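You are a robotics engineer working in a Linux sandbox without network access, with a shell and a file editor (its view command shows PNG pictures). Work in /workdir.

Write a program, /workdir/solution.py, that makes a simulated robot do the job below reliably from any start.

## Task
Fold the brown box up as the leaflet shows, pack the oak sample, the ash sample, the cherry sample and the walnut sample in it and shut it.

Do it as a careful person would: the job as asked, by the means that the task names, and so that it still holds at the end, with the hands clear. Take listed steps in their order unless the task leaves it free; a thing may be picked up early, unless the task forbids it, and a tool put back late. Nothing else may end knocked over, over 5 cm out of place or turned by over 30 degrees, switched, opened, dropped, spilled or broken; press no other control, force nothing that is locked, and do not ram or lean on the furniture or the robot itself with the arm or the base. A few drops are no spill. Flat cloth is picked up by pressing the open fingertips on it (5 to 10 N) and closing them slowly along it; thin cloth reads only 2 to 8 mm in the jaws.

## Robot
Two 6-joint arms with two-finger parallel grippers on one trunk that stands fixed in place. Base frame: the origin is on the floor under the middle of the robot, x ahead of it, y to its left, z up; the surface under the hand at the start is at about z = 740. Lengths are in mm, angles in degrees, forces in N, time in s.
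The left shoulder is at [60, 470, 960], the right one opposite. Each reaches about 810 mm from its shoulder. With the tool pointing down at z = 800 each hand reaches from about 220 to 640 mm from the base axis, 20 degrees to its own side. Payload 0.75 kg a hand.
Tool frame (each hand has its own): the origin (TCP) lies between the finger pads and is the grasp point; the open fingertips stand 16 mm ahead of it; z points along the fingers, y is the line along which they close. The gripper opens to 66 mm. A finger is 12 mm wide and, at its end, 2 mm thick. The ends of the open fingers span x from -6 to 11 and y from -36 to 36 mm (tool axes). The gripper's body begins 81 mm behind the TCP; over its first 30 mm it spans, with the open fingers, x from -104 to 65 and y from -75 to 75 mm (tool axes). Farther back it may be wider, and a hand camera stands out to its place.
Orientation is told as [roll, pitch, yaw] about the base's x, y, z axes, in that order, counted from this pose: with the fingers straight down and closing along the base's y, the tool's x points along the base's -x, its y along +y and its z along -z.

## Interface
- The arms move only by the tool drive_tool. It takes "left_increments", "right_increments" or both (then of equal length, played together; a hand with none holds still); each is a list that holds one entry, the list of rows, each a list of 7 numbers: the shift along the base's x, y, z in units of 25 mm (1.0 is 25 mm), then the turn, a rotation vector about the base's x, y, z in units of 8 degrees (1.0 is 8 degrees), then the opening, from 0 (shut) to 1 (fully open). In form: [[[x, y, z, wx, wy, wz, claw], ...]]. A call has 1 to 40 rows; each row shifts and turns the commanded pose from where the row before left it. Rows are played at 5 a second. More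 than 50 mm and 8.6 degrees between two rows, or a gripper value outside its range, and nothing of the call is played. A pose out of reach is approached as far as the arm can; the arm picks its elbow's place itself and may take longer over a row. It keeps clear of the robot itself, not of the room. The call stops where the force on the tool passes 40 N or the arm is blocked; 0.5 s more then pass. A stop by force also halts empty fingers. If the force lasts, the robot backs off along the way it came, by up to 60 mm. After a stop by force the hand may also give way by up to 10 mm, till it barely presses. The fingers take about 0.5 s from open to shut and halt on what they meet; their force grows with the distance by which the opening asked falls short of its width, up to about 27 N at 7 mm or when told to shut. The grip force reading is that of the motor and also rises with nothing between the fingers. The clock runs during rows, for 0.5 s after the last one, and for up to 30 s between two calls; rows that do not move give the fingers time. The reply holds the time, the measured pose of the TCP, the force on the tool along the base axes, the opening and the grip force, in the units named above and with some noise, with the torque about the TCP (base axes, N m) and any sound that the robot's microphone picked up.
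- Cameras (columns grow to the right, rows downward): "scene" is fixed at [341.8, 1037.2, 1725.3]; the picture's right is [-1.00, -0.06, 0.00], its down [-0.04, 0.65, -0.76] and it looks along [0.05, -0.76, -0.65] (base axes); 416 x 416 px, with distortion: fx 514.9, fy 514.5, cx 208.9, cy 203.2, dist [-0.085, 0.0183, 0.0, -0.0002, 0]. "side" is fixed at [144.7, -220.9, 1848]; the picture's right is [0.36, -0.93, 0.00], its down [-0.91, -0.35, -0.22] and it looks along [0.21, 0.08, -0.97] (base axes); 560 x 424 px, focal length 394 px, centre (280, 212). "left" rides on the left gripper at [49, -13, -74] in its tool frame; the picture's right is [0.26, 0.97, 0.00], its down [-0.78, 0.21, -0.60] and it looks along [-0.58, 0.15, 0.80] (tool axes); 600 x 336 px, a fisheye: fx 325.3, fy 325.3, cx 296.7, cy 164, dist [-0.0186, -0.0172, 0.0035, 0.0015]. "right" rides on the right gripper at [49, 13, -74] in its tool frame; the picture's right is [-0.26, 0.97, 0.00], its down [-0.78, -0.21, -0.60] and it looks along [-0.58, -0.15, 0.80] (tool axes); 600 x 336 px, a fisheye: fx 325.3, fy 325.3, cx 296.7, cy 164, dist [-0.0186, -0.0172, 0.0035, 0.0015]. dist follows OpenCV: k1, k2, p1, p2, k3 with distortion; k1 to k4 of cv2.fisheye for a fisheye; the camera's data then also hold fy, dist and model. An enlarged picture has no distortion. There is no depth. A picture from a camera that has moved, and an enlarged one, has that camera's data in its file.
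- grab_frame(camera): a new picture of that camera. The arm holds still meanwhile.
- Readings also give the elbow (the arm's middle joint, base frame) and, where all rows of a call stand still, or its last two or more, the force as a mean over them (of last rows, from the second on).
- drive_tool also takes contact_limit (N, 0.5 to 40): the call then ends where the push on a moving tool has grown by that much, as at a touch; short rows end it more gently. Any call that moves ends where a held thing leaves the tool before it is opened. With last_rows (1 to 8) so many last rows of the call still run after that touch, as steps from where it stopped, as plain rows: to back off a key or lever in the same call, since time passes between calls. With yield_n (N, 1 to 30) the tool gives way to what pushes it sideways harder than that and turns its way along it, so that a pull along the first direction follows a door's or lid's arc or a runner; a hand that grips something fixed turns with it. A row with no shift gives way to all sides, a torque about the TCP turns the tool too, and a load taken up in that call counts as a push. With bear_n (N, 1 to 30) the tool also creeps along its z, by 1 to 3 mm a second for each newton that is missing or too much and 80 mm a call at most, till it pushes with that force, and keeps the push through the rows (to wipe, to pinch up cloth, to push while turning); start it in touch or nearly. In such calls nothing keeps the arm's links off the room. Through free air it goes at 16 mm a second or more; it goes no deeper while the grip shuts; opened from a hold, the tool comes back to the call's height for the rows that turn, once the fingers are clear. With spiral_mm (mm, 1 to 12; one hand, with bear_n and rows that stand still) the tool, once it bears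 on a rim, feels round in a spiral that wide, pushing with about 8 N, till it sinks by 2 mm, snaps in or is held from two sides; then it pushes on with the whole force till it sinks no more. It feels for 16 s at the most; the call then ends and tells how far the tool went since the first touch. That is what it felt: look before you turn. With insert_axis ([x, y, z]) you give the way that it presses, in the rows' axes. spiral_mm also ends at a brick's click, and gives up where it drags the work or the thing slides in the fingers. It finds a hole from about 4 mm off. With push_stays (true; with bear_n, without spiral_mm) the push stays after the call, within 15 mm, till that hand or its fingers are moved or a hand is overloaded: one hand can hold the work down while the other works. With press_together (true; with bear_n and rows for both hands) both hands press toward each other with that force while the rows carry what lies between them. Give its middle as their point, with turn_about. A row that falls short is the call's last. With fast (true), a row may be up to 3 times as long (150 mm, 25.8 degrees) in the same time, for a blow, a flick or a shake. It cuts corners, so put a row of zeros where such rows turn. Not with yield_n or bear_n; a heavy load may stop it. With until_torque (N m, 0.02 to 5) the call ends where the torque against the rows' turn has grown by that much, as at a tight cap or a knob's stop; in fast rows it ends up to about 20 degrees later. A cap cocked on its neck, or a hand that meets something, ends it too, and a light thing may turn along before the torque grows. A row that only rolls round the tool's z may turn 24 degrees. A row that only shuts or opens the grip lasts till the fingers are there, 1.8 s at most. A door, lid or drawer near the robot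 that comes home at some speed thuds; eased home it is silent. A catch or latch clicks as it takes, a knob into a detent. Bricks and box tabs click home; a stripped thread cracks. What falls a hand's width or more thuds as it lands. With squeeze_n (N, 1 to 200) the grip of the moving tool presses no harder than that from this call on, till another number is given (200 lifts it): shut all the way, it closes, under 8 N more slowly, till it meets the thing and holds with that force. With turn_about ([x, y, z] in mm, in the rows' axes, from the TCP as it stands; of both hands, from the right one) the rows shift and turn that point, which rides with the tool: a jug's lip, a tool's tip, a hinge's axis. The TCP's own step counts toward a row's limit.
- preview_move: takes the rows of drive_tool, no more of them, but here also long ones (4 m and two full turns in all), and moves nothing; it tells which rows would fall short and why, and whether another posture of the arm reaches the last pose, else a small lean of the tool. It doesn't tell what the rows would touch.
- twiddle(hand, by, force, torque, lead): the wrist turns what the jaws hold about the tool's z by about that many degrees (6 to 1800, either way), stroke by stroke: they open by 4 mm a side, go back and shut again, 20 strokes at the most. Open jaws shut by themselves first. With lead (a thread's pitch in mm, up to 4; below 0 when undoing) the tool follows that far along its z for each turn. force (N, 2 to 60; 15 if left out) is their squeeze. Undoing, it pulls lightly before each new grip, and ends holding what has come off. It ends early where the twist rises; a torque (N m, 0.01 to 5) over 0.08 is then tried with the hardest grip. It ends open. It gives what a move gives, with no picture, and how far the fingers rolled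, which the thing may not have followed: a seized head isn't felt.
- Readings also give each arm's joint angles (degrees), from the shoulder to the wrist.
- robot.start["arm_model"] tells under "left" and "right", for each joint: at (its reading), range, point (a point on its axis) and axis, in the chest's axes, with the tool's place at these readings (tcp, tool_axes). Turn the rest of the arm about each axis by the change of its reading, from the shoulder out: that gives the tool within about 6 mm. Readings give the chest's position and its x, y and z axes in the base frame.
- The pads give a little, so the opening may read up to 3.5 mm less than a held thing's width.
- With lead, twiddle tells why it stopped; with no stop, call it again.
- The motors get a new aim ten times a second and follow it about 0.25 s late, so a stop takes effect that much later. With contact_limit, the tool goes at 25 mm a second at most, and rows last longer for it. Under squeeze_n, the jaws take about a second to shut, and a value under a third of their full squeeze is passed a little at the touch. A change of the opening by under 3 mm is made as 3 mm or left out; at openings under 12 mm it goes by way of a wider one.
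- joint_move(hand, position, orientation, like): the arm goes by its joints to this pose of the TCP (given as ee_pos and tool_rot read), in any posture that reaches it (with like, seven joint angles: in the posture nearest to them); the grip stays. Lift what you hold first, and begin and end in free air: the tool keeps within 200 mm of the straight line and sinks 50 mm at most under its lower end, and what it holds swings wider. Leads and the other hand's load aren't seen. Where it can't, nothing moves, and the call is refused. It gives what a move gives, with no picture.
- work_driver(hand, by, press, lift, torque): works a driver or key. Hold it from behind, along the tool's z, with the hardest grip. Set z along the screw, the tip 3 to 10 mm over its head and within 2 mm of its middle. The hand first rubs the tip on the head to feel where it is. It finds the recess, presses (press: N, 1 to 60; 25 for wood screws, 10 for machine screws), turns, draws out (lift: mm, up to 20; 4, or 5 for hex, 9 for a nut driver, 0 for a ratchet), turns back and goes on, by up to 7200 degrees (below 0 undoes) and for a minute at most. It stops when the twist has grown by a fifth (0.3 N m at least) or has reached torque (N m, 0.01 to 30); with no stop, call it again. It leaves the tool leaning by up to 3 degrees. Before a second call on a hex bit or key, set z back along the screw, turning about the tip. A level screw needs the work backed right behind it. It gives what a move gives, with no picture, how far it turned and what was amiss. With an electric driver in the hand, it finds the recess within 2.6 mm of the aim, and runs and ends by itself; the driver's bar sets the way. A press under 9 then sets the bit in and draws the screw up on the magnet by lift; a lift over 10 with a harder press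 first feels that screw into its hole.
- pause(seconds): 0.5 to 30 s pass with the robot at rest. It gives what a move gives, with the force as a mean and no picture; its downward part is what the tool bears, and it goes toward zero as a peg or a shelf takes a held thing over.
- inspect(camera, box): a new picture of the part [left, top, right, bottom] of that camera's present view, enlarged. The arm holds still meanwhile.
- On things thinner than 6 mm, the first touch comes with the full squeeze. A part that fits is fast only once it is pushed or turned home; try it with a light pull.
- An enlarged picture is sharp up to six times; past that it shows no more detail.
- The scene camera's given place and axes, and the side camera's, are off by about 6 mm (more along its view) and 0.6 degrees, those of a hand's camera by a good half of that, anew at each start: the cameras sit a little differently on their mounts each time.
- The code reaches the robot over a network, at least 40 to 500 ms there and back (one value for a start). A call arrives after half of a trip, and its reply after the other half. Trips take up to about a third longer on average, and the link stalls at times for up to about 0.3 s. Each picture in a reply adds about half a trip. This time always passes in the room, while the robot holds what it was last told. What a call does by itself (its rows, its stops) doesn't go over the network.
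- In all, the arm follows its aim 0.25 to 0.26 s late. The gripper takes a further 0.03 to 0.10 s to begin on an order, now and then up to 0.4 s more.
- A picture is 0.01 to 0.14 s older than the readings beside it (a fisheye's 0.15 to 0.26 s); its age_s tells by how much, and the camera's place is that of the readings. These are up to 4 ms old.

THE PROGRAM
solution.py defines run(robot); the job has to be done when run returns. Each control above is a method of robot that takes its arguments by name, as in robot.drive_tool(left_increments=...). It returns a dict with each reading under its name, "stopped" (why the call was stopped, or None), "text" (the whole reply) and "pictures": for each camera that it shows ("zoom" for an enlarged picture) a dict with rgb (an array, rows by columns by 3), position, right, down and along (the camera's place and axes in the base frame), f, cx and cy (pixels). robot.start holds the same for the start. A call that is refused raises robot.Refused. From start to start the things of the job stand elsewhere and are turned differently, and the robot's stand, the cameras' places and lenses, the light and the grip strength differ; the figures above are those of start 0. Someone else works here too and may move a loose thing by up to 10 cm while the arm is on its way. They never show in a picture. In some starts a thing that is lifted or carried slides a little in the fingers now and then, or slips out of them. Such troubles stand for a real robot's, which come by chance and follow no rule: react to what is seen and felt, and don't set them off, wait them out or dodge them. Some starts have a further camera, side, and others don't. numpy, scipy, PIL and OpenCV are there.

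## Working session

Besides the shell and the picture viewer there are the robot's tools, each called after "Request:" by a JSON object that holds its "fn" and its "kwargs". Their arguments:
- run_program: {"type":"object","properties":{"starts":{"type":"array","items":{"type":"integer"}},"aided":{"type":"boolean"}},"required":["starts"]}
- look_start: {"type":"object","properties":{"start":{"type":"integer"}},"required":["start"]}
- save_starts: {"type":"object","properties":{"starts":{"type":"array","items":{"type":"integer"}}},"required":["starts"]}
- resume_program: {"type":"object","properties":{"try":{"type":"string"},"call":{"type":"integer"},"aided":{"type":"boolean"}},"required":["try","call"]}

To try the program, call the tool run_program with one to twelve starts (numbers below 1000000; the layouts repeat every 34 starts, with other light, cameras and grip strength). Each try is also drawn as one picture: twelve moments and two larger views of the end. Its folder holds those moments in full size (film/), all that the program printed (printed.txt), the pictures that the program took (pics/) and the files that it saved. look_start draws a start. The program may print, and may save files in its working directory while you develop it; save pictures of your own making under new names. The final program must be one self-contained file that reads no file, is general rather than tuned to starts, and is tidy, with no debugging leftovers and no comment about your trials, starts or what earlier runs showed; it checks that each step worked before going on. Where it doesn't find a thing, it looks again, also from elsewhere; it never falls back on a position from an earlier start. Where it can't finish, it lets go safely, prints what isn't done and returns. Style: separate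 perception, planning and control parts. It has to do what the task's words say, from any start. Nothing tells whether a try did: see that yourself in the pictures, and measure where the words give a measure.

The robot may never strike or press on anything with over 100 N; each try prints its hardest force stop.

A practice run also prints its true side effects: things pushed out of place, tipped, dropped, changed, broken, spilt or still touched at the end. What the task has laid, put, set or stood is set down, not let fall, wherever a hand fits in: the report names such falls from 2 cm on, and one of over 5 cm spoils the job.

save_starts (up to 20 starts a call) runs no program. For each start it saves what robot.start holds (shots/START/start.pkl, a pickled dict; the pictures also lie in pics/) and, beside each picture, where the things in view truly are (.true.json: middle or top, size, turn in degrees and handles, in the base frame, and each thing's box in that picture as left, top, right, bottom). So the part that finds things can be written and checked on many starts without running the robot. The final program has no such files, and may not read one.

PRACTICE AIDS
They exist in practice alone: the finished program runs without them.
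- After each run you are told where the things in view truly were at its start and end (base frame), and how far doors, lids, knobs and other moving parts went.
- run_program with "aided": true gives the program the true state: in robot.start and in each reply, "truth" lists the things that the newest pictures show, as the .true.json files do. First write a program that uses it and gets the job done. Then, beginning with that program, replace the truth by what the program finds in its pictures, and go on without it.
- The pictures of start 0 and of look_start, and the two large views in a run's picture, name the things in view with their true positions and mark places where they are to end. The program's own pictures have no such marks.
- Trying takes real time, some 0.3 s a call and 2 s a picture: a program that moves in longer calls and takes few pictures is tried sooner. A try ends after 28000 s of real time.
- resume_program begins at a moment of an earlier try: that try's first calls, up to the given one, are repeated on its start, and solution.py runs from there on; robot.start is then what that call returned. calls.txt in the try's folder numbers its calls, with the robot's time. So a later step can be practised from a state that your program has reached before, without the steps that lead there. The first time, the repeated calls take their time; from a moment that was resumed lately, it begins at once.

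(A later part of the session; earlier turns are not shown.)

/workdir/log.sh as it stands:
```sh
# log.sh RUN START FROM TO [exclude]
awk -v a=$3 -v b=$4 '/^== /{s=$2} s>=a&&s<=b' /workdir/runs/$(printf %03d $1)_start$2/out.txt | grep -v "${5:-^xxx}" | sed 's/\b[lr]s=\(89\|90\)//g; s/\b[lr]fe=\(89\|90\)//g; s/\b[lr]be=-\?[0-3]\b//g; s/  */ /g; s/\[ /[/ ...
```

```bash
cd /workdir; cat exp/dry2.py; cat exp/dev.py; cat exp/ang.py; ls runs | tail -8; ls runs/056* | head -30
```

```text
"""kinematic dry run of the whole job: dry2.py layouts steps"""
import sys,signal
exec(open('/workdir/exp/dev.py').read())
from scipy.spatial import cKDTree
signal.alarm(550)
src=open('/workdir/exp/dry.py').read(); exec(src[src.index('def _box'):src.index('M={}')])
M={}
def _m(k,v): M[k]=min(M.get(k,1e9),float(v))
LIM=dict(pitch=18,range=5,elbow=16,body=8,hull=15,leaf=-10,gap=35); LIM['-step']=-14
def _tag():
    f=sys._getframe(2); names=[]
    while f:
        n=f.f_code.co_name
        if n not in ('move','travel','play','<listcomp>','shift','look_at') and 'self' in f.f_locals: names.append(n)
        f=f.f_back
    return '<'.join(names[:2])
def _play(self,ways,rest=1,**o):
    count=max(len(a) for a in ways.values())+rest; tag=_tag()
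    for i in range(count):
        for arm,aims in ways.items():
            before=arm.order.copy(); arm.rows([aims[min(i,len(aims)-1)]]); arm.joints=arm.goal
            arm.width=44.5 if tag=='grip<take' and arm.opening==0 else max(arm.opening,55*(o.get('squeeze_n')==10 or 'nip' in tag))
            h=arm.hand[0]
            for q in (arm.goal,arm.order):
                _m(h+'pitch',q[4]); _m(h+'range',np.minimum(q-JOINT_RANGE[:,0],JOINT_RANGE[:,1]-q).min()); _m(h+'elbow',q[2]-11.3)
                P=arm_chain(arm.hand,q)[0]@BODY; low=P[P[:,2]<890]
                if len(low): _m(h+'body',low[:,0].min()-177)
                if q is arm.goal:
                    _m(h+'hull',P[:,2].min()-TABLE_Z); P=P[np.abs(P[:,1])<300]
                    if len(P): _m(h+'leaf',590-(P[:,0]-0.45*(P[:,2]-740)).max())
            _m(h+'-step',-np.abs(arm.order-before).max())
        if (i%3==0 or i==count-1) and np.linalg.norm(np.subtract(*[a.tool.p for a in self.arms.values()]))<400:
            A,B=(np.vstack(cloud(a.hand,a.goal,a.width)) for a in self.arms.values())
            _m('gap',cKDTree(A).query(B,distance_upper_bound=150)[0].min())
    CLOCK[0]+=count*.2+.9
    bad={k:round(v) for k,v in M.items() if v<LIM[k if k=='gap' else k[1:]]}
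    if bad: print('   ',tag,bad)
    M.clear()
Rig.play=_play; Rig.settle=lambda *a,**k:None; Arm.anchor=lambda s:None
class Fake:
    Refused=KeyError
    def pause(s,**k): return s.start
def rng(a): return [i for p in a.split(',') for i in range(int(p.split('-')[0]),int(p.split('-')[-1])+1)]
_absorb=Survey.absorb
def _see_sample(self,name):
    guess=self.samples[name]; arm=self.arm_at(guess.p)
    self.rig.travel({arm:sample_view(arm.hand,guess)}); return arm
Scout.see_sample=_see_sample
for s in rng(sys.argv[1]):
    r=Fake(); r.start=pickle.load(open(f'/workdir/shots/{s}/start.pkl','rb')); CLOCK=[0]
    rig=Rig(r); J={h:a.joints for h,a in rig.arms.items()}; V={n:View(p,n,J.get(n)) for n,p in r.start['pictures'].items()}
    Rig.look=lambda self,c: V[c]
    n=[0]
    def _a(self,v,*a):
        n[0]+=1; return _absorb(self,v) if n[0]<=4 else True
    Survey.absorb=_a
    steps=plan(rig); scout=steps[0][1].__self__; print('layout',s)
    try:
        for i in rng(sys.argv[2]):
            before=dict(scout.samples); steps[i][1]()
            if i==0: scout.fixed&=(np.abs(Chart.GROUND[...,1])>640)|(Chart.GROUND[...,0]<230)|((Chart.GROUND[...,0]>600)&(np.abs(Chart.GROUND[...,1])<260))
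            if i==1: print('   moved',[(n,before[n].p[:2].round(),p.p[:2].round()) for n,p in scout.samples.items() if p is not before[n]])
    except Trouble as e: print('   TROUBLE',i,e)
    print('   time',round(CLOCK[0]))
import sys,glob,json,pickle,os
for _f in sorted(glob.glob('/workdir/src/*.py')): exec(compile(open(_f).read(),_f,'exec'))
from PIL import Image
np.set_printoptions(precision=1, suppress=True, linewidth=200)
def loadview(png,joints=None):
    c=json.load(open(png[:-4]+'.json')); c['rgb']=np.array(Image.open(png).convert('RGB')); return View(c,png.split('_')[-1][:-4],joints)
def truth(s):
    th={}
    for f in glob.glob(f'/workdir/shots/{s}/pics/*.true.json'):
        for t in json.load(open(f))['things']: th.setdefault(t['name'],t)
    return th
def truebox(th):
    if isinstance(th,list): th={t['name']:t for t in th}
    b=th['brown box']; A=[[0,0]];Bp=[b['centre'][:2]]
    ref={'lid':(0,228.2),'lid flap':(0,335.1),'inner wall':(0,-173),'front wall':(0,-116.7),'back wall':(0,116.7),'right side':(111.7,0),'left side':(-111.7,0),'right front ear':(111.6,-117.4),'left front ear':(-111.6,-117.4),'right back ear':(111.6,116.2),'left back ear':(-111.6,116.2),'right lid wing':(101.5,231.5),'left lid wing':(-101.5,231.5)}
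    for n,p in ref.items():
        t=th.get('brown box '+n)
        if t and t['centre'][2]<743: A.append(p);Bp.append(t['centre'][:2])
    if len(A)<4: return on_table(*b['centre'][:2],b['yaw'])
    A=np.array(A,float);Bp=np.array(Bp); a=A-A.mean(0);c=Bp-Bp.mean(0)
    y=np.degrees(np.arctan2((a[:,0]*c[:,1]-a[:,1]*c[:,0]).sum(),(a*c).sum()))
    return on_table(*(Bp.mean(0)-turn(Z,y)[:2,:2]@A.mean(0)),y)
def loadlog(f):
    out=[]
    with open(f,'rb') as fh:
        while True:
            try: out.append(pickle.load(fh))
            except EOFError: return out
def rundir(n): return glob.glob(f'/workdir/runs/{int(n):03d}_*')[0]
def looks(run,start):
    """(record, view, survey) for each look of a dev run"""
    d=f'/workdir/runs/{int(run):03d}_start{start}'; out=[]
    P=[(f,np.array(json.load(open(f))['position'])) for f in sorted(glob.glob(d+'/pics/*.json')) if '.true' not in f and '/000_' not in f]
    i=0
    for l in loadlog(d+'/looks.pkl'):
        while i<len(P) and not (P[i][0].endswith(l['name']+'.json') and np.linalg.norm(P[i][1]-l['position'])<0.3): i+=1
        if i==len(P): break
        s=Survey(); s.state,s.spread,s.angles=l['state'],l['spread'],l['angles']; l['png']=P[i][0][:-5]+'.png'
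        out.append((l,loadview(l['png'],l['joints']),s)); i+=1
    return out
exec(open('/workdir/exp/dev.py').read())
NAMES={'side+':'right side','side-':'left side','front ear+':'right front ear','front ear-':'left front ear','back ear+':'right back ear','back ear-':'left back ear','wing+':'right lid wing','wing-':'left lid wing','flap':'lid flap','front':'front wall','top':'wall top','inner':'inner wall','back':'back wall','lid':'lid'}
def true_angles(l,s):
    mirror=np.linalg.det(s.box.R)<0; out={}
    for k,n in NAMES.items():
        if mirror: n=n.replace('right','@').replace('left','right').replace('@','left')
        for t in l['truth'] or []:
            if t['name']=='brown box '+n: out[k]=t['now']
    return out
056_start12
056_start13
056_start16
056_start18
056_start20
056_start27
056_start8
057_start10
runs/056_start10:
anchors.pkl
calls.txt
film
film.png
log.pkl
looks.pkl
out.txt
pics
printed.txt
solution.py
state.txt

runs/056_start11:
anchors.pkl
calls.txt
film
film.png
log.pkl
looks.pkl
out.txt
pics
printed.txt
solution.py
state.txt

runs/056_start12:
anchors.pkl
calls.txt
film
```

```bash
cd /workdir; for s in 8 10 11 12 13 16 18 20 27; do ./log.sh 56 $s 0 0 | grep "see " | awk '{printf "%s:%s ", substr($2,1,2), substr($3,1,1)}'; echo; done; ./log.sh 53 1 10 14 "settle" | head -90
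```

```text
sc:T si:T le:T ri:T le:T ri:T le:T ri:T le:T ri:T le:T ri:T 
sc:T si:T le:T ri:T le:T ri:T le:T ri:T le:T ri:T le:T ri:T 
sc:T si:T le:T ri:T le:T ri:T le:T ri:T le:T ri:T le:T ri:T 
sc:T si:T le:T ri:T le:T ri:T le:T ri:T le:T ri:T le:T ri:T 
sc:T si:T le:T ri:T le:T ri:T le:T ri:T le:T ri:T le:T ri:T 
sc:T si:T le:T ri:T le:T ri:T le:T ri:T le:T ri:T le:T ri:T 
sc:T si:T le:T ri:T le:T ri:T le:T ri:T le:T ri:T le:T ri:T 
sc:T si:T le:T ri:T le:T ri:T le:T ri:T le:T ri:T le:T ri:T 
sc:T si:T le:T ri:T le:T ri:T le:T ri:T le:T ri:T le:T ri:T 
== 10 packing the oak sample real 670 oak[412, 392, 750]-12/0 ash[444, -440, 750]-23/0 che[522, 384, 750]-27/0 wal[515, -331, 750]-163/0
674 see_sample<reach_for L[-70 487 106] e[2 -0 1] F[4 -0 -2] w65 lf=46 wt=34 iw=70 fw=46 lfe=82 rfe=86 llw=91 rlw=100 ls=78 B(-6,-1,-1) 
677 take<pack L[10 465 85] e[-2 -1 -3] F[-4 2 0] w65 lf=46 wt=34 iw=70 fw=46 rlw=100 lfe=82 llw=91 rfe=86 bw=39 B(-6,-1,-1) oak[412, 392, 750]-12/0 ash[444, -440, 750]-23
679 take<pack L[13 466 33] e[0 -0 1] F[-0 1 1] w65 lf=46 wt=34 iw=70 fw=46 lfe=82 rfe=86 rlw=100 llw=91 bw=39 B(-6,-1,-1) oak[412, 392, 750]-12/0 ash[444, -440, 750]-23/0
681 take<pack L[12 468 8] e[-1 2 0] F[-0 -0 1] w65 lf=46 wt=34 iw=70 fw=46 lfe=82 rfe=86 rlw=100 llw=91 bw=39 B(-6,-1,-1) oak[412, 392, 750]-12/0 ash[444, -440, 750]-23/0
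683 grip<take L[11 468 8] e[-2 2 -0] F[-0 -1 3] w45 lf=46 wt=34 iw=70 fw=46 lfe=82 rfe=86 rlw=100 llw=91 bw=39 B(-6,-1,-1) oak[412, 394, 750]-12/0 ash[444, -440, 750]-23/
684 take<pack L[14 468 40] e[1 2 2] F[0 0 -4] w45 lf=46 wt=34 iw=70 fw=46 lfe=82 rfe=86 rlw=100 llw=91 bw=39 B(-6,-1,-1) oak[415, 393, 782]-12/0 ash[444, -440, 750]-23/0 
690 stow<pack L[31 218 201] e[0 2 0] F[-5 4 -2] w45 lf=46 rlw=100 llw=91 bw=39 rbe=96 wt=34 lbe=91 iw=70 fw=46 B(-6,-1,-1) oak[431, 142, 943]-90/0 ash[444, -440, 750]-23/
695 stow<pack L[29 46 39] e[-2 0 -0] F[-5 5 0] w45 rbe=96 bw=39 rs=76 lbe=91 ls=78 rfe=86 rlw=100 iw=70 fw=46 B(-6,-1,-1) oak[430, -30, 780]-91/0 ash[444, -440, 750]-23/0
700 set_down<stow L[31 47 11] e[-0 1 0] F[-1 1 8] w45 rbe=96 bw=39 rs=76 lbe=91 ls=78 rfe=86 iw=70 fw=46 rlw=100 B(-6,-1,-1) oak[431, -29, 753]-90/0 ash[444, -440, 750]-2
702 grip<set_down L[31 48 11] e[0 2 0] F[1 -2 -0] w56 rbe=96 bw=39 rs=76 lbe=91 ls=78 rfe=86 iw=70 fw=46 rlw=100 B(-6,-1,-1) oak[431, -29, 753]-90/0 ash[444, -440, 750]-2
704 lift<set_down L[31 47 68] e[0 1 2] F[0 -0 -4] w56 rbe=96 bw=39 rs=76 lbe=91 ls=78 rlw=100 rfe=86 iw=70 fw=46 B(-6,-1,-1) oak[431, -29, 753]-90/0 ash[444, -440, 750]-2
707 stow<pack L[33 218 203] e[2 2 3] F[5 -5 -1] w66 lf=46 rlw=100 llw=91 bw=39 rbe=96 wt=34 lbe=91 iw=70 fw=46 B(-6,-1,-1) oak[431, -29, 753]-90/0 ash[444, -440, 750]-23/
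712 stow<pack L[0 496 131] e[2 3 1] F[1 0 2] w66 lf=46 wt=34 iw=70 fw=46 lfe=82 rfe=86 llw=91 rlw=100 ls=78 B(-6,-1,-1) oak[431, -29, 753]-90/0 ash[444, -440, 750]-23/0 c
== 11 packing the ash sample real 701 oak[431, -29, 753]-90/0 ash[444, -440, 750]-23/0 che[522, 384, 750]-27/0 wal[515, -331, 750]-163/0
716 see_sample<reach_for R[-37 -332 105] e[1 2 0] F[4 1 -2] w64 wt=34 lf=46 iw=70 fw=46 lfe=82 rfe=86 llw=91 rlw=100 ls=78 B(-6,-1,-1) 
718 take<pack R[41 -367 86] e[-2 -1 -2] F[-4 -0 0] w64 lf=46 wt=34 iw=70 fw=46 rfe=86 lfe=82 llw=91 rlw=100 rs=76 B(-6,-1,-1) oak[431, -29, 753]-90/0 ash[444, -440, 750]-
720 take<pack R[44 -365 32] e[1 0 0] F[1 -0 2] w64 lf=46 wt=34 fw=46 iw=70 rfe=86 lfe=82 llw=91 rlw=100 rs=76 B(-6,-1,-1) oak[431, -29, 753]-90/0 ash[444, -440, 750]-23/0
721 take<pack R[44 -366 9] e[1 -0 1] F[0 1 2] w64 lf=46 wt=34 fw=46 iw=70 rfe=86 lfe=82 llw=91 rlw=100 rs=76 B(-6,-1,-1) oak[431, -29, 753]-90/0 ash[444, -440, 750]-23/0 
722 grip<take R[43 -366 9] e[-0 -1 1] F[-1 0 4] w45 lf=46 wt=34 fw=46 iw=70 rfe=86 lfe=82 llw=91 rlw=100 rs=76 B(-6,-1,-1) oak[431, -29, 753]-90/0 ash[443, -440, 750]-23/
724 take<pack R[43 -367 38] e[-1 -1 0] F[-0 0 -4] w45 lf=46 wt=34 fw=46 iw=70 rfe=86 lfe=82 llw=91 rlw=100 rs=76 B(-6,-1,-1) oak[431, -29, 753]-90/0 ash[443, -441, 780]-2
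729 stow<pack R[32 -33 82] e[1 -1 1] F[-6 -5 -1] w45 iw=70 rfe=86 rs=76 wt=34 fw=46 lfe=82 rbe=96 ls=78 lbe=91 bw=39 B(-6,-1,-1) oak[431, -29, 753]-90/0 ash[431, -109, 82
731 stow<pack R[29 -34 37] e[-2 -2 -2] F[-3 -3 0] w45 rfe=86 iw=70 rs=76 fw=46 wt=34 lfe=82 rbe=96 ls=78 bw=39 lbe=91 B(-6,-1,-1) oak[431, -29, 753]-90/0 ash[428, -110, 7
735 set_down<stow R[31 -32 11] e[-0 -0 0] F[1 -0 10] w45 rfe=86 rs=76 fw=46 iw=70 wt=34 lfe=82 rbe=96 ls=78 bw=39 lbe=91 B(-6,-1,-1) oak[431, -29, 753]-90/0 ash[431, -108
736 grip<set_down R[28 -34 5] e[-3 -2 -6] F[2 1 1] w56 rfe=86 rs=76 fw=46 iw=70 wt=34 lfe=82 ls=78 rbe=96 bw=39 lbe=91 B(-6,-1,-1) oak[431, -29, 753]-90/0 ash[431, -108, 
738 lift<set_down R[32 -32 67] e[1 -0 1] F[2 1 -3] w56 rfe=86 iw=70 rs=76 fw=46 wt=34 lfe=82 rbe=96 ls=78 bw=39 lbe=91 B(-6,-1,-1) oak[431, -29, 753]-90/0 ash[430, -108, 
739 stow<pack R[32 -31 83] e[1 1 2] F[3 2 -3] w66 iw=70 rfe=86 rs=76 wt=34 fw=46 lfe=82 rbe=96 ls=78 lbe=91 bw=39 B(-6,-1,-1) oak[431, -29, 753]-90/0 ash[430, -108, 753]9
744 stow<pack R[-7 -347 132] e[0 0 2] F[5 0 -1] w66 lf=46 wt=34 iw=70 fw=46 lfe=82 rfe=86 llw=91 rlw=100 ls=78 B(-6,-1,-1) oak[431, -29, 753]-90/0 ash[430, -108, 753]90/0
== 12 packing the cherry sample real 720 oak[431, -29, 753]-90/0 ash[430, -108, 753]90/0 che[522, 384, 750]-27/0 wal[515, -331, 750]-163/0
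747 see_sample<reach_for L[49 503 105] e[-1 -0 -0] F[-5 -0 0] w66 lf=46 wt=34 iw=70 fw=46 lfe=82 rfe=86 rlw=100 llw=91 ls=78 B(-6,-1,-1) 
749 take<pack L[123 456 90] e[0 -2 2] F[-6 2 1] w66 lf=46 wt=34 iw=70 rlw=100 fw=46 lfe=82 rfe=86 llw=91 B(-6,-1,-1) oak[431, -29, 753]-90/0 ash[430, -108, 753]90/0 che[5
751 take<pack L[124 461 32] e[1 2 -0] F[1 -0 2] w66 wt=34 lf=46 iw=70 fw=46 rlw=100 lfe=82 rfe=86 llw=91 bw=39 B(-6,-1,-1) oak[431, -29, 753]-90/0 ash[430, -108, 753]90/0
756 take<pack L[123 459 10] e[1 1 2] F[-0 -1 1] w66 wt=34 iw=70 lf=46 fw=46 rlw=100 lfe=82 rfe=86 llw=91 bw=39 B(-6,-1,-1) oak[431, -29, 753]-90/0 ash[430, -108, 753]90/0
758 grip<take L[122 460 8] e[-0 2 0] F[1 -1 4] w45 wt=34 iw=70 lf=46 fw=46 rlw=100 lfe=82 rfe=86 llw=91 bw=39 B(-6,-1,-1) oak[431, -29, 753]-90/0 ash[430, -108, 753]90/0 
759 take<pack L[122 460 37] e[-0 2 -1] F[0 0 -2] w45 wt=34 lf=46 iw=70 fw=46 rlw=100 lfe=82 rfe=86 llw=91 bw=39 B(-6,-1,-1) oak[431, -29, 753]-90/0 ash[430, -108, 753]90/
765 stow<pack L[-32 218 200] e[-1 2 -1] F[4 -4 -1] w45 lf=46 llw=91 rlw=100 lbe=91 bw=39 wt=34 rbe=96 iw=70 fw=46 B(-6,-1,-1) oak[431, -29, 753]-90/0 ash[430, -108, 753]9
770 stow<pack L[-30 46 41] e[1 0 2] F[-1 1 1] w45 lbe=91 bw=39 ls=78 rbe=96 rs=76 lfe=82 iw=70 llw=91 fw=46 B(-6,-1,-1) oak[431, -29, 753]-90/0 ash[430, -108, 753]90/0 ch
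773 set_down<stow L[-31 44 15] e[0 -2 4] F[2 -2 13] w45 lbe=91 bw=39 ls=78 rbe=96 rs=76 lfe=82 iw=70 fw=46 rfe=86 B(-6,-1,-1) oak[431, -29, 753]-90/0 ash[430, -108, 753]9
775 grip<set_down L[-30 43 15] e[1 -3 4] F[3 -5 0] w56 lbe=91 bw=39 ls=78 rbe=96 rs=76 lfe=82 iw=70 fw=46 rfe=86 B(-6,-1,-1) oak[431, -29, 753]-90/0 ash[430, -108, 753]90
777 lift<set_down L[-31 46 64] e[-0 0 -2] F[-1 -1 -2] w56 lbe=91 bw=39 ls=78 rbe=96 rs=76 llw=91 lfe=82 iw=70 fw=46 B(-6,-1,-1) oak[431, -29, 753]-90/0 ash[430, -108, 753
780 stow<pack L[-29 218 199] e[2 2 -2] F[3 -3 -1] w66 lf=46 llw=91 rlw=100 bw=39 lbe=91 rbe=96 wt=34 iw=70 fw=46 B(-6,-1,-1) oak[431, -29, 753]-90/0 ash[430, -108, 753]90
785 stow<pack L[-1 495 128] e[0 2 -2] F[-1 1 2] w66 lf=46 wt=34 iw=70 fw=46 lfe=82 rfe=86 llw=91 rlw=100 ls=78 B(-6,-1,-1) oak[431, -29, 753]-90/0 ash[430, -108, 753]90/0
== 13 packing the walnut sample real 745 oak[431, -29, 753]-90/0 ash[430, -108, 753]90/0 che[370, -32, 753]-90/0 wal[515, -331, 750]-163/0
788 see_sample<reach_for R[32 -279 104] e[-1 1 -2] F[-4 -1 0] w66 wt=34 iw=70 fw=46 rfe=86 lf=46 lfe=82 rs=76 llw=91 rlw=100 B(-6,-1,-1) 
791 take<pack R[116 -256 89] e[2 0 1] F[-2 -0 1] w66 wt=34 rfe=86 iw=70 fw=46 lf=46 lfe=82 rs=76 llw=91 rlw=100 B(-6,-1,-1) oak[431, -29, 753]-90/0 ash[430, -108, 753]90/
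793 take<pack R[114 -259 33] e[-0 -2 1] F[-1 -1 1] w66 wt=34 rfe=86 iw=70 fw=46 lf=46 lfe=82 rs=76 llw=91 rlw=100 B(-6,-1,-1) oak[431, -29, 753]-90/0 ash[430, -108, 753]9
795 take<pack R[117 -256 10] e[3 1 2] F[2 -1 2] w66 rfe=86 wt=34 fw=46 iw=70 lf=46 lfe=82 rs=76 llw=91 rlw=100 B(-6,-1,-1) oak[431, -29, 753]-90/0 ash[430, -108, 753]90/0
796 grip<take R[116 -256 9] e[2 0 1] F[-0 -1 4] w45 rfe=86 wt=34 fw=46 iw=70 lf=46 lfe=82 rs=76 llw=91 rlw=100 B(-6,-1,-1) oak[431, -29, 753]-90/0 ash[430, -108, 753]90/0
798 take<pack R[113 -256 37] e[-1 1 -1] F[1 -0 -3] w45 wt=34 rfe=86 iw=70 fw=46 lf=46 lfe=82 rs=76 llw=91 rlw=100 B(-6,-1,-1) oak[431, -29, 753]-90/0 ash[430, -108, 753]9
802 stow<pack R[-33 -31 80] e[-2 1 -1] F[-3 -5 1] w45 iw=70 lfe=82 ls=78 fw=46 wt=34 rfe=86 lbe=91 rs=76 rbe=96 bw=39 B(-6,-1,-1) oak[431, -29, 753]-90/0 ash[430, -108, 7
804 stow<pack R[-31 -34 38] e[0 -2 -1] F[-1 -1 0] w45 lfe=82 iw=70 ls=78 fw=46 wt=34 rfe=86 rs=76 lbe=91 bw=39 rbe=96 B(-6,-1,-1) oak[431, -29, 753]-90/0 ash[430, -108, 7
809 set_down<stow R[-31 -30 12] e[-0 2 1] F[-2 -0 10] w45 lfe=82 ls=78 fw=46 iw=70 wt=34 rfe=86 lbe=91 rs=76 bw=39 rbe=96 B(-6,-1,-1) oak[432, -29, 753]-90/0 ash[430, -10
810 grip<set_down R[-33 -32 8] e[-2 0 -3] F[1 1 1] w56 lfe=82 ls=78 fw=46 iw=70 wt=34 rfe=86 lbe=91 rs=76 bw=39 rbe=96 B(-6,-1,-1) oak[432, -29, 753]-90/0 ash[430, -108, 
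812 lift<set_down R[-30 -30 67] e[1 2 1] F[-0 0 -2] w56 iw=70 lfe=82 ls=78 fw=46 wt=34 rfe=86 lbe=91 rs=76 rbe=96 bw=39 B(-6,-1,-1) oak[432, -29, 753]-90/0 ash[430, -108,
813 stow<pack R[-31 -31 82] e[0 1 1] F[-0 1 -3] w66 iw=70 lfe=82 ls=78 wt=34 fw=46 rfe=86 lbe=91 rs=76 rbe=96 bw=39 B(-6,-1,-1) oak[432, -29, 753]-90/0 ash[430, -108, 753
818 stow<pack R[-6 -345 133] e[2 2 3] F[4 1 -2] w66 lf=46 wt=34 iw=70 fw=46 lfe=82 rfe=86 llw=91 rlw=100 ls=78 B(-6,-1,-1) oak[432, -29, 753]-90/0 ash[430, -108, 753]90/0
== 14 shutting the box real 766 oak[432, -29, 753]-90/0 ash[430, -108, 753]90/0 che[370, -32, 753]-90/0 wal[368, -108, 753]-90/0
823 shut R[-2 -79 135] e[-2 2 0] F[-3 -4 -0] w66 iw=70 wt=34 fw=46 lfe=82 rfe=86 ls=78 rs=76 rbe=96 lbe=91 lf=46 B(-6,-1,-1) 
 see right False [59. 155. 0.9 2.2] [405. -73.2 0.4] [0. 0. 0.] B(-6,-1,-1)
830 hold<hold_roll R[2 -90 73] e[2 -2 -2] F[1 1 1] w51 iw=70 wt=34 fw=46 rfe=86 lfe=82 rs=76 ls=78 rbe=96 lbe=91 bw=39 B(-6,-1,-1) 
831 hold<hold_roll R[0 -86 60] e[0 2 4] F[1 -0 5] w51 iw=75 wt=35 fw=47 rfe=87 lfe=84 rs=76 ls=78 rbe=96 lbe=91 bw=39 B(-6,-1,-1) 
836 hold<hold_roll R[1 -83 58] e[1 5 5] F[-2 -0 30] w51 iw=77 wt=35 fw=49 rfe=92 rs=77 ls=79 rbe=96 lbe=91 bw=39 B(-6,-1,-1) 
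842 swing<shut L[-1 314 95] e[-1 -3 -1] F[-0 1 2] w66 iw=85 wt=39 fw=45 lfe=92 rfe=98 lf=46 llw=91 B(-6,-1,-1) 
846 swing<shut L[-2 190 175] e[-2 -2 1] F[-1 1 -3] w66 iw=85 lf=46 wt=39 fw=45 lfe=92 rfe=98 l=2 llw=91 rlw=100 B(-5,-1,-1) 
850 swing<shut L[-2 35 114] e[-2 -2 4] F[-3 5 3] w66 iw=86 l=43 wt=39 fw=44 lfe=93 rfe=99 llw=91 rlw=100 bw=90 lf=46 B(-5,-1,-1) 
852 withdraw<shut R[-1 -172 103] e[-1 -4 -10] F[5 1 -3] w51 l=43 llw=91 rlw=100 iw=71 wt=34 bw=90 lf=46 lbe=91 rbe=96 fw=40 B(-5,-1,-1) 
854 shut L[-3 27 88] e[-3 -2 5] F[-3 3 5] w66 l=64 bw=91 llw=91 rlw=100 iw=71 lf=46 lbe=93 wt=34 rbe=104 ls=87 B(-5,-1,-1) 
858 shut R[-2 -165 155] e[-2 -3 -9] F[-2 -2 1] w51 l=65 lf=46 bw=91 llw=91 rlw=100 lbe=93 rbe=104 ls=87 iw=71 rs=81 B(-5,-1,-1) 
861 shut R[-0 -93 128] e[-0 -1 1] F[0 0 1] w51 l=65 lf=46 bw=91 llw=91 rlw=100 lbe=93 rbe=104 iw=71 ls=87 rs=81 B(-5,-1,-1) 
864 shut R[2 -95 106] e[2 -0 -1] F[5 5 -0] w51 lf=46 l=67 iw=71 bw=91 llw=91 rlw=100 lbe=93 rbe=105 wt=34 rfe=86 B(-5,-1,-1) 
865 withdraw<shut L[1 90 94] e[1 1 2] F[5 -4 -3] w66 lf=46 bw=91 iw=71 l=67 lbe=93 rbe=105 wt=34 rfe=86 fw=41 lfe=83 B(-5,-1,-1) 
869 shut L[1 97 9] e[1 2 3] F[-5 7 1] w66 bw=91 lf=46 lbe=93 rbe=105 iw=71 l=67 wt=34 rfe=86 fw=41 lfe=83 B(-5,-2,-0) 
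872 shut L[-0 95 2] e[-0 -0 2] F[-3 6 26] w65 bw=91 lf=46 lbe=93 rbe=105 iw=71 l=67 wt=34 rfe=86 fw=41 lfe=83 B(-5,-3,-0) 
875 shut R[1 -81 82] e[1 2 0] F[1 -3 2] w51 bw=90 lf=98 lbe=93 rbe=105 l=70 iw=71 wt=34 rfe=86 fw=41 rlw=100 B(-7,-5,-0) 
876 shut R[-1 -76 77] e[-1 1 -0] F[1 -3 3] w51 bw=90 lf=109 rbe=106 l=71 lbe=93 iw=71 rfe=86 wt=34 rlw=99 fw=41 B(-8,-5,-1) 
878 shut R[-1 -75 67] e[-1 5 2] F[2 -2 4] w51 bw=91 lf=115 l=74 rbe=106 lbe=94 iw=71 rfe=86 fw=41 wt=34 lfe=84 B(-8,-5,-1) 
879 shut R[-2 -78 62] e[-2 4 3] F[-4 -9 5] w51 bw=91 lf=113 l=78 iw=71 rbe=107 lbe=94 fw=41 rfe=86 wt=34 lfe=84 B(-8,-5,-0) 
886 shut R[-3 -91 49] e[-3 -1 -4] F[-3 -2 2] w51 bw=90 lf=82 iw=71 rbe=108 l=91 lbe=94 fw=38 rfe=86 lfe=85 wt=35 B(-9,-9,-1) 
888 shut R[-2 -90 123] e[-2 0 -0] F[2 2 -1] w51 bw=90 rbe=108 lbe=93 iw=71 l=91 lf=82 wt=34 rfe=86 rlw=99 lfe=85 B(-9,-9,-1) 
891 shut L[-1 129 118] e[-1 -1 -2] F[1 -1 -2] w66 iw=71 l=91 lf=82 bw=90 wt=34 rfe=86 lfe=85 lbe=93 fw=39 rbe=108 B(-9,-9,-1) 
895 shut R[0 -84 133] e[0 -3 -2] F[5 5 -1] w66 iw=71 bw=90 lf=82 wt=34 l=91 rfe=86 lbe=93 fw=39 rbe=108 lfe=85 B(-9,-9,-1) 
 see right True [119. 191. 0.2 1.9] [400.7 -79.7 -0.4] [-4.4 -7. -0.8] B(-5,-2,-1)
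END real 839 clock 895 iw=71 bw=90 lf=82 wt=34 l=91 rfe=86 lbe=93 fw=39 rbe=108 lfe=85 oak[428, -47, 753]-91/0 ash[426, -116, 753]90/0 che[366, -39, 753]-90/0 wal[364, -1
```

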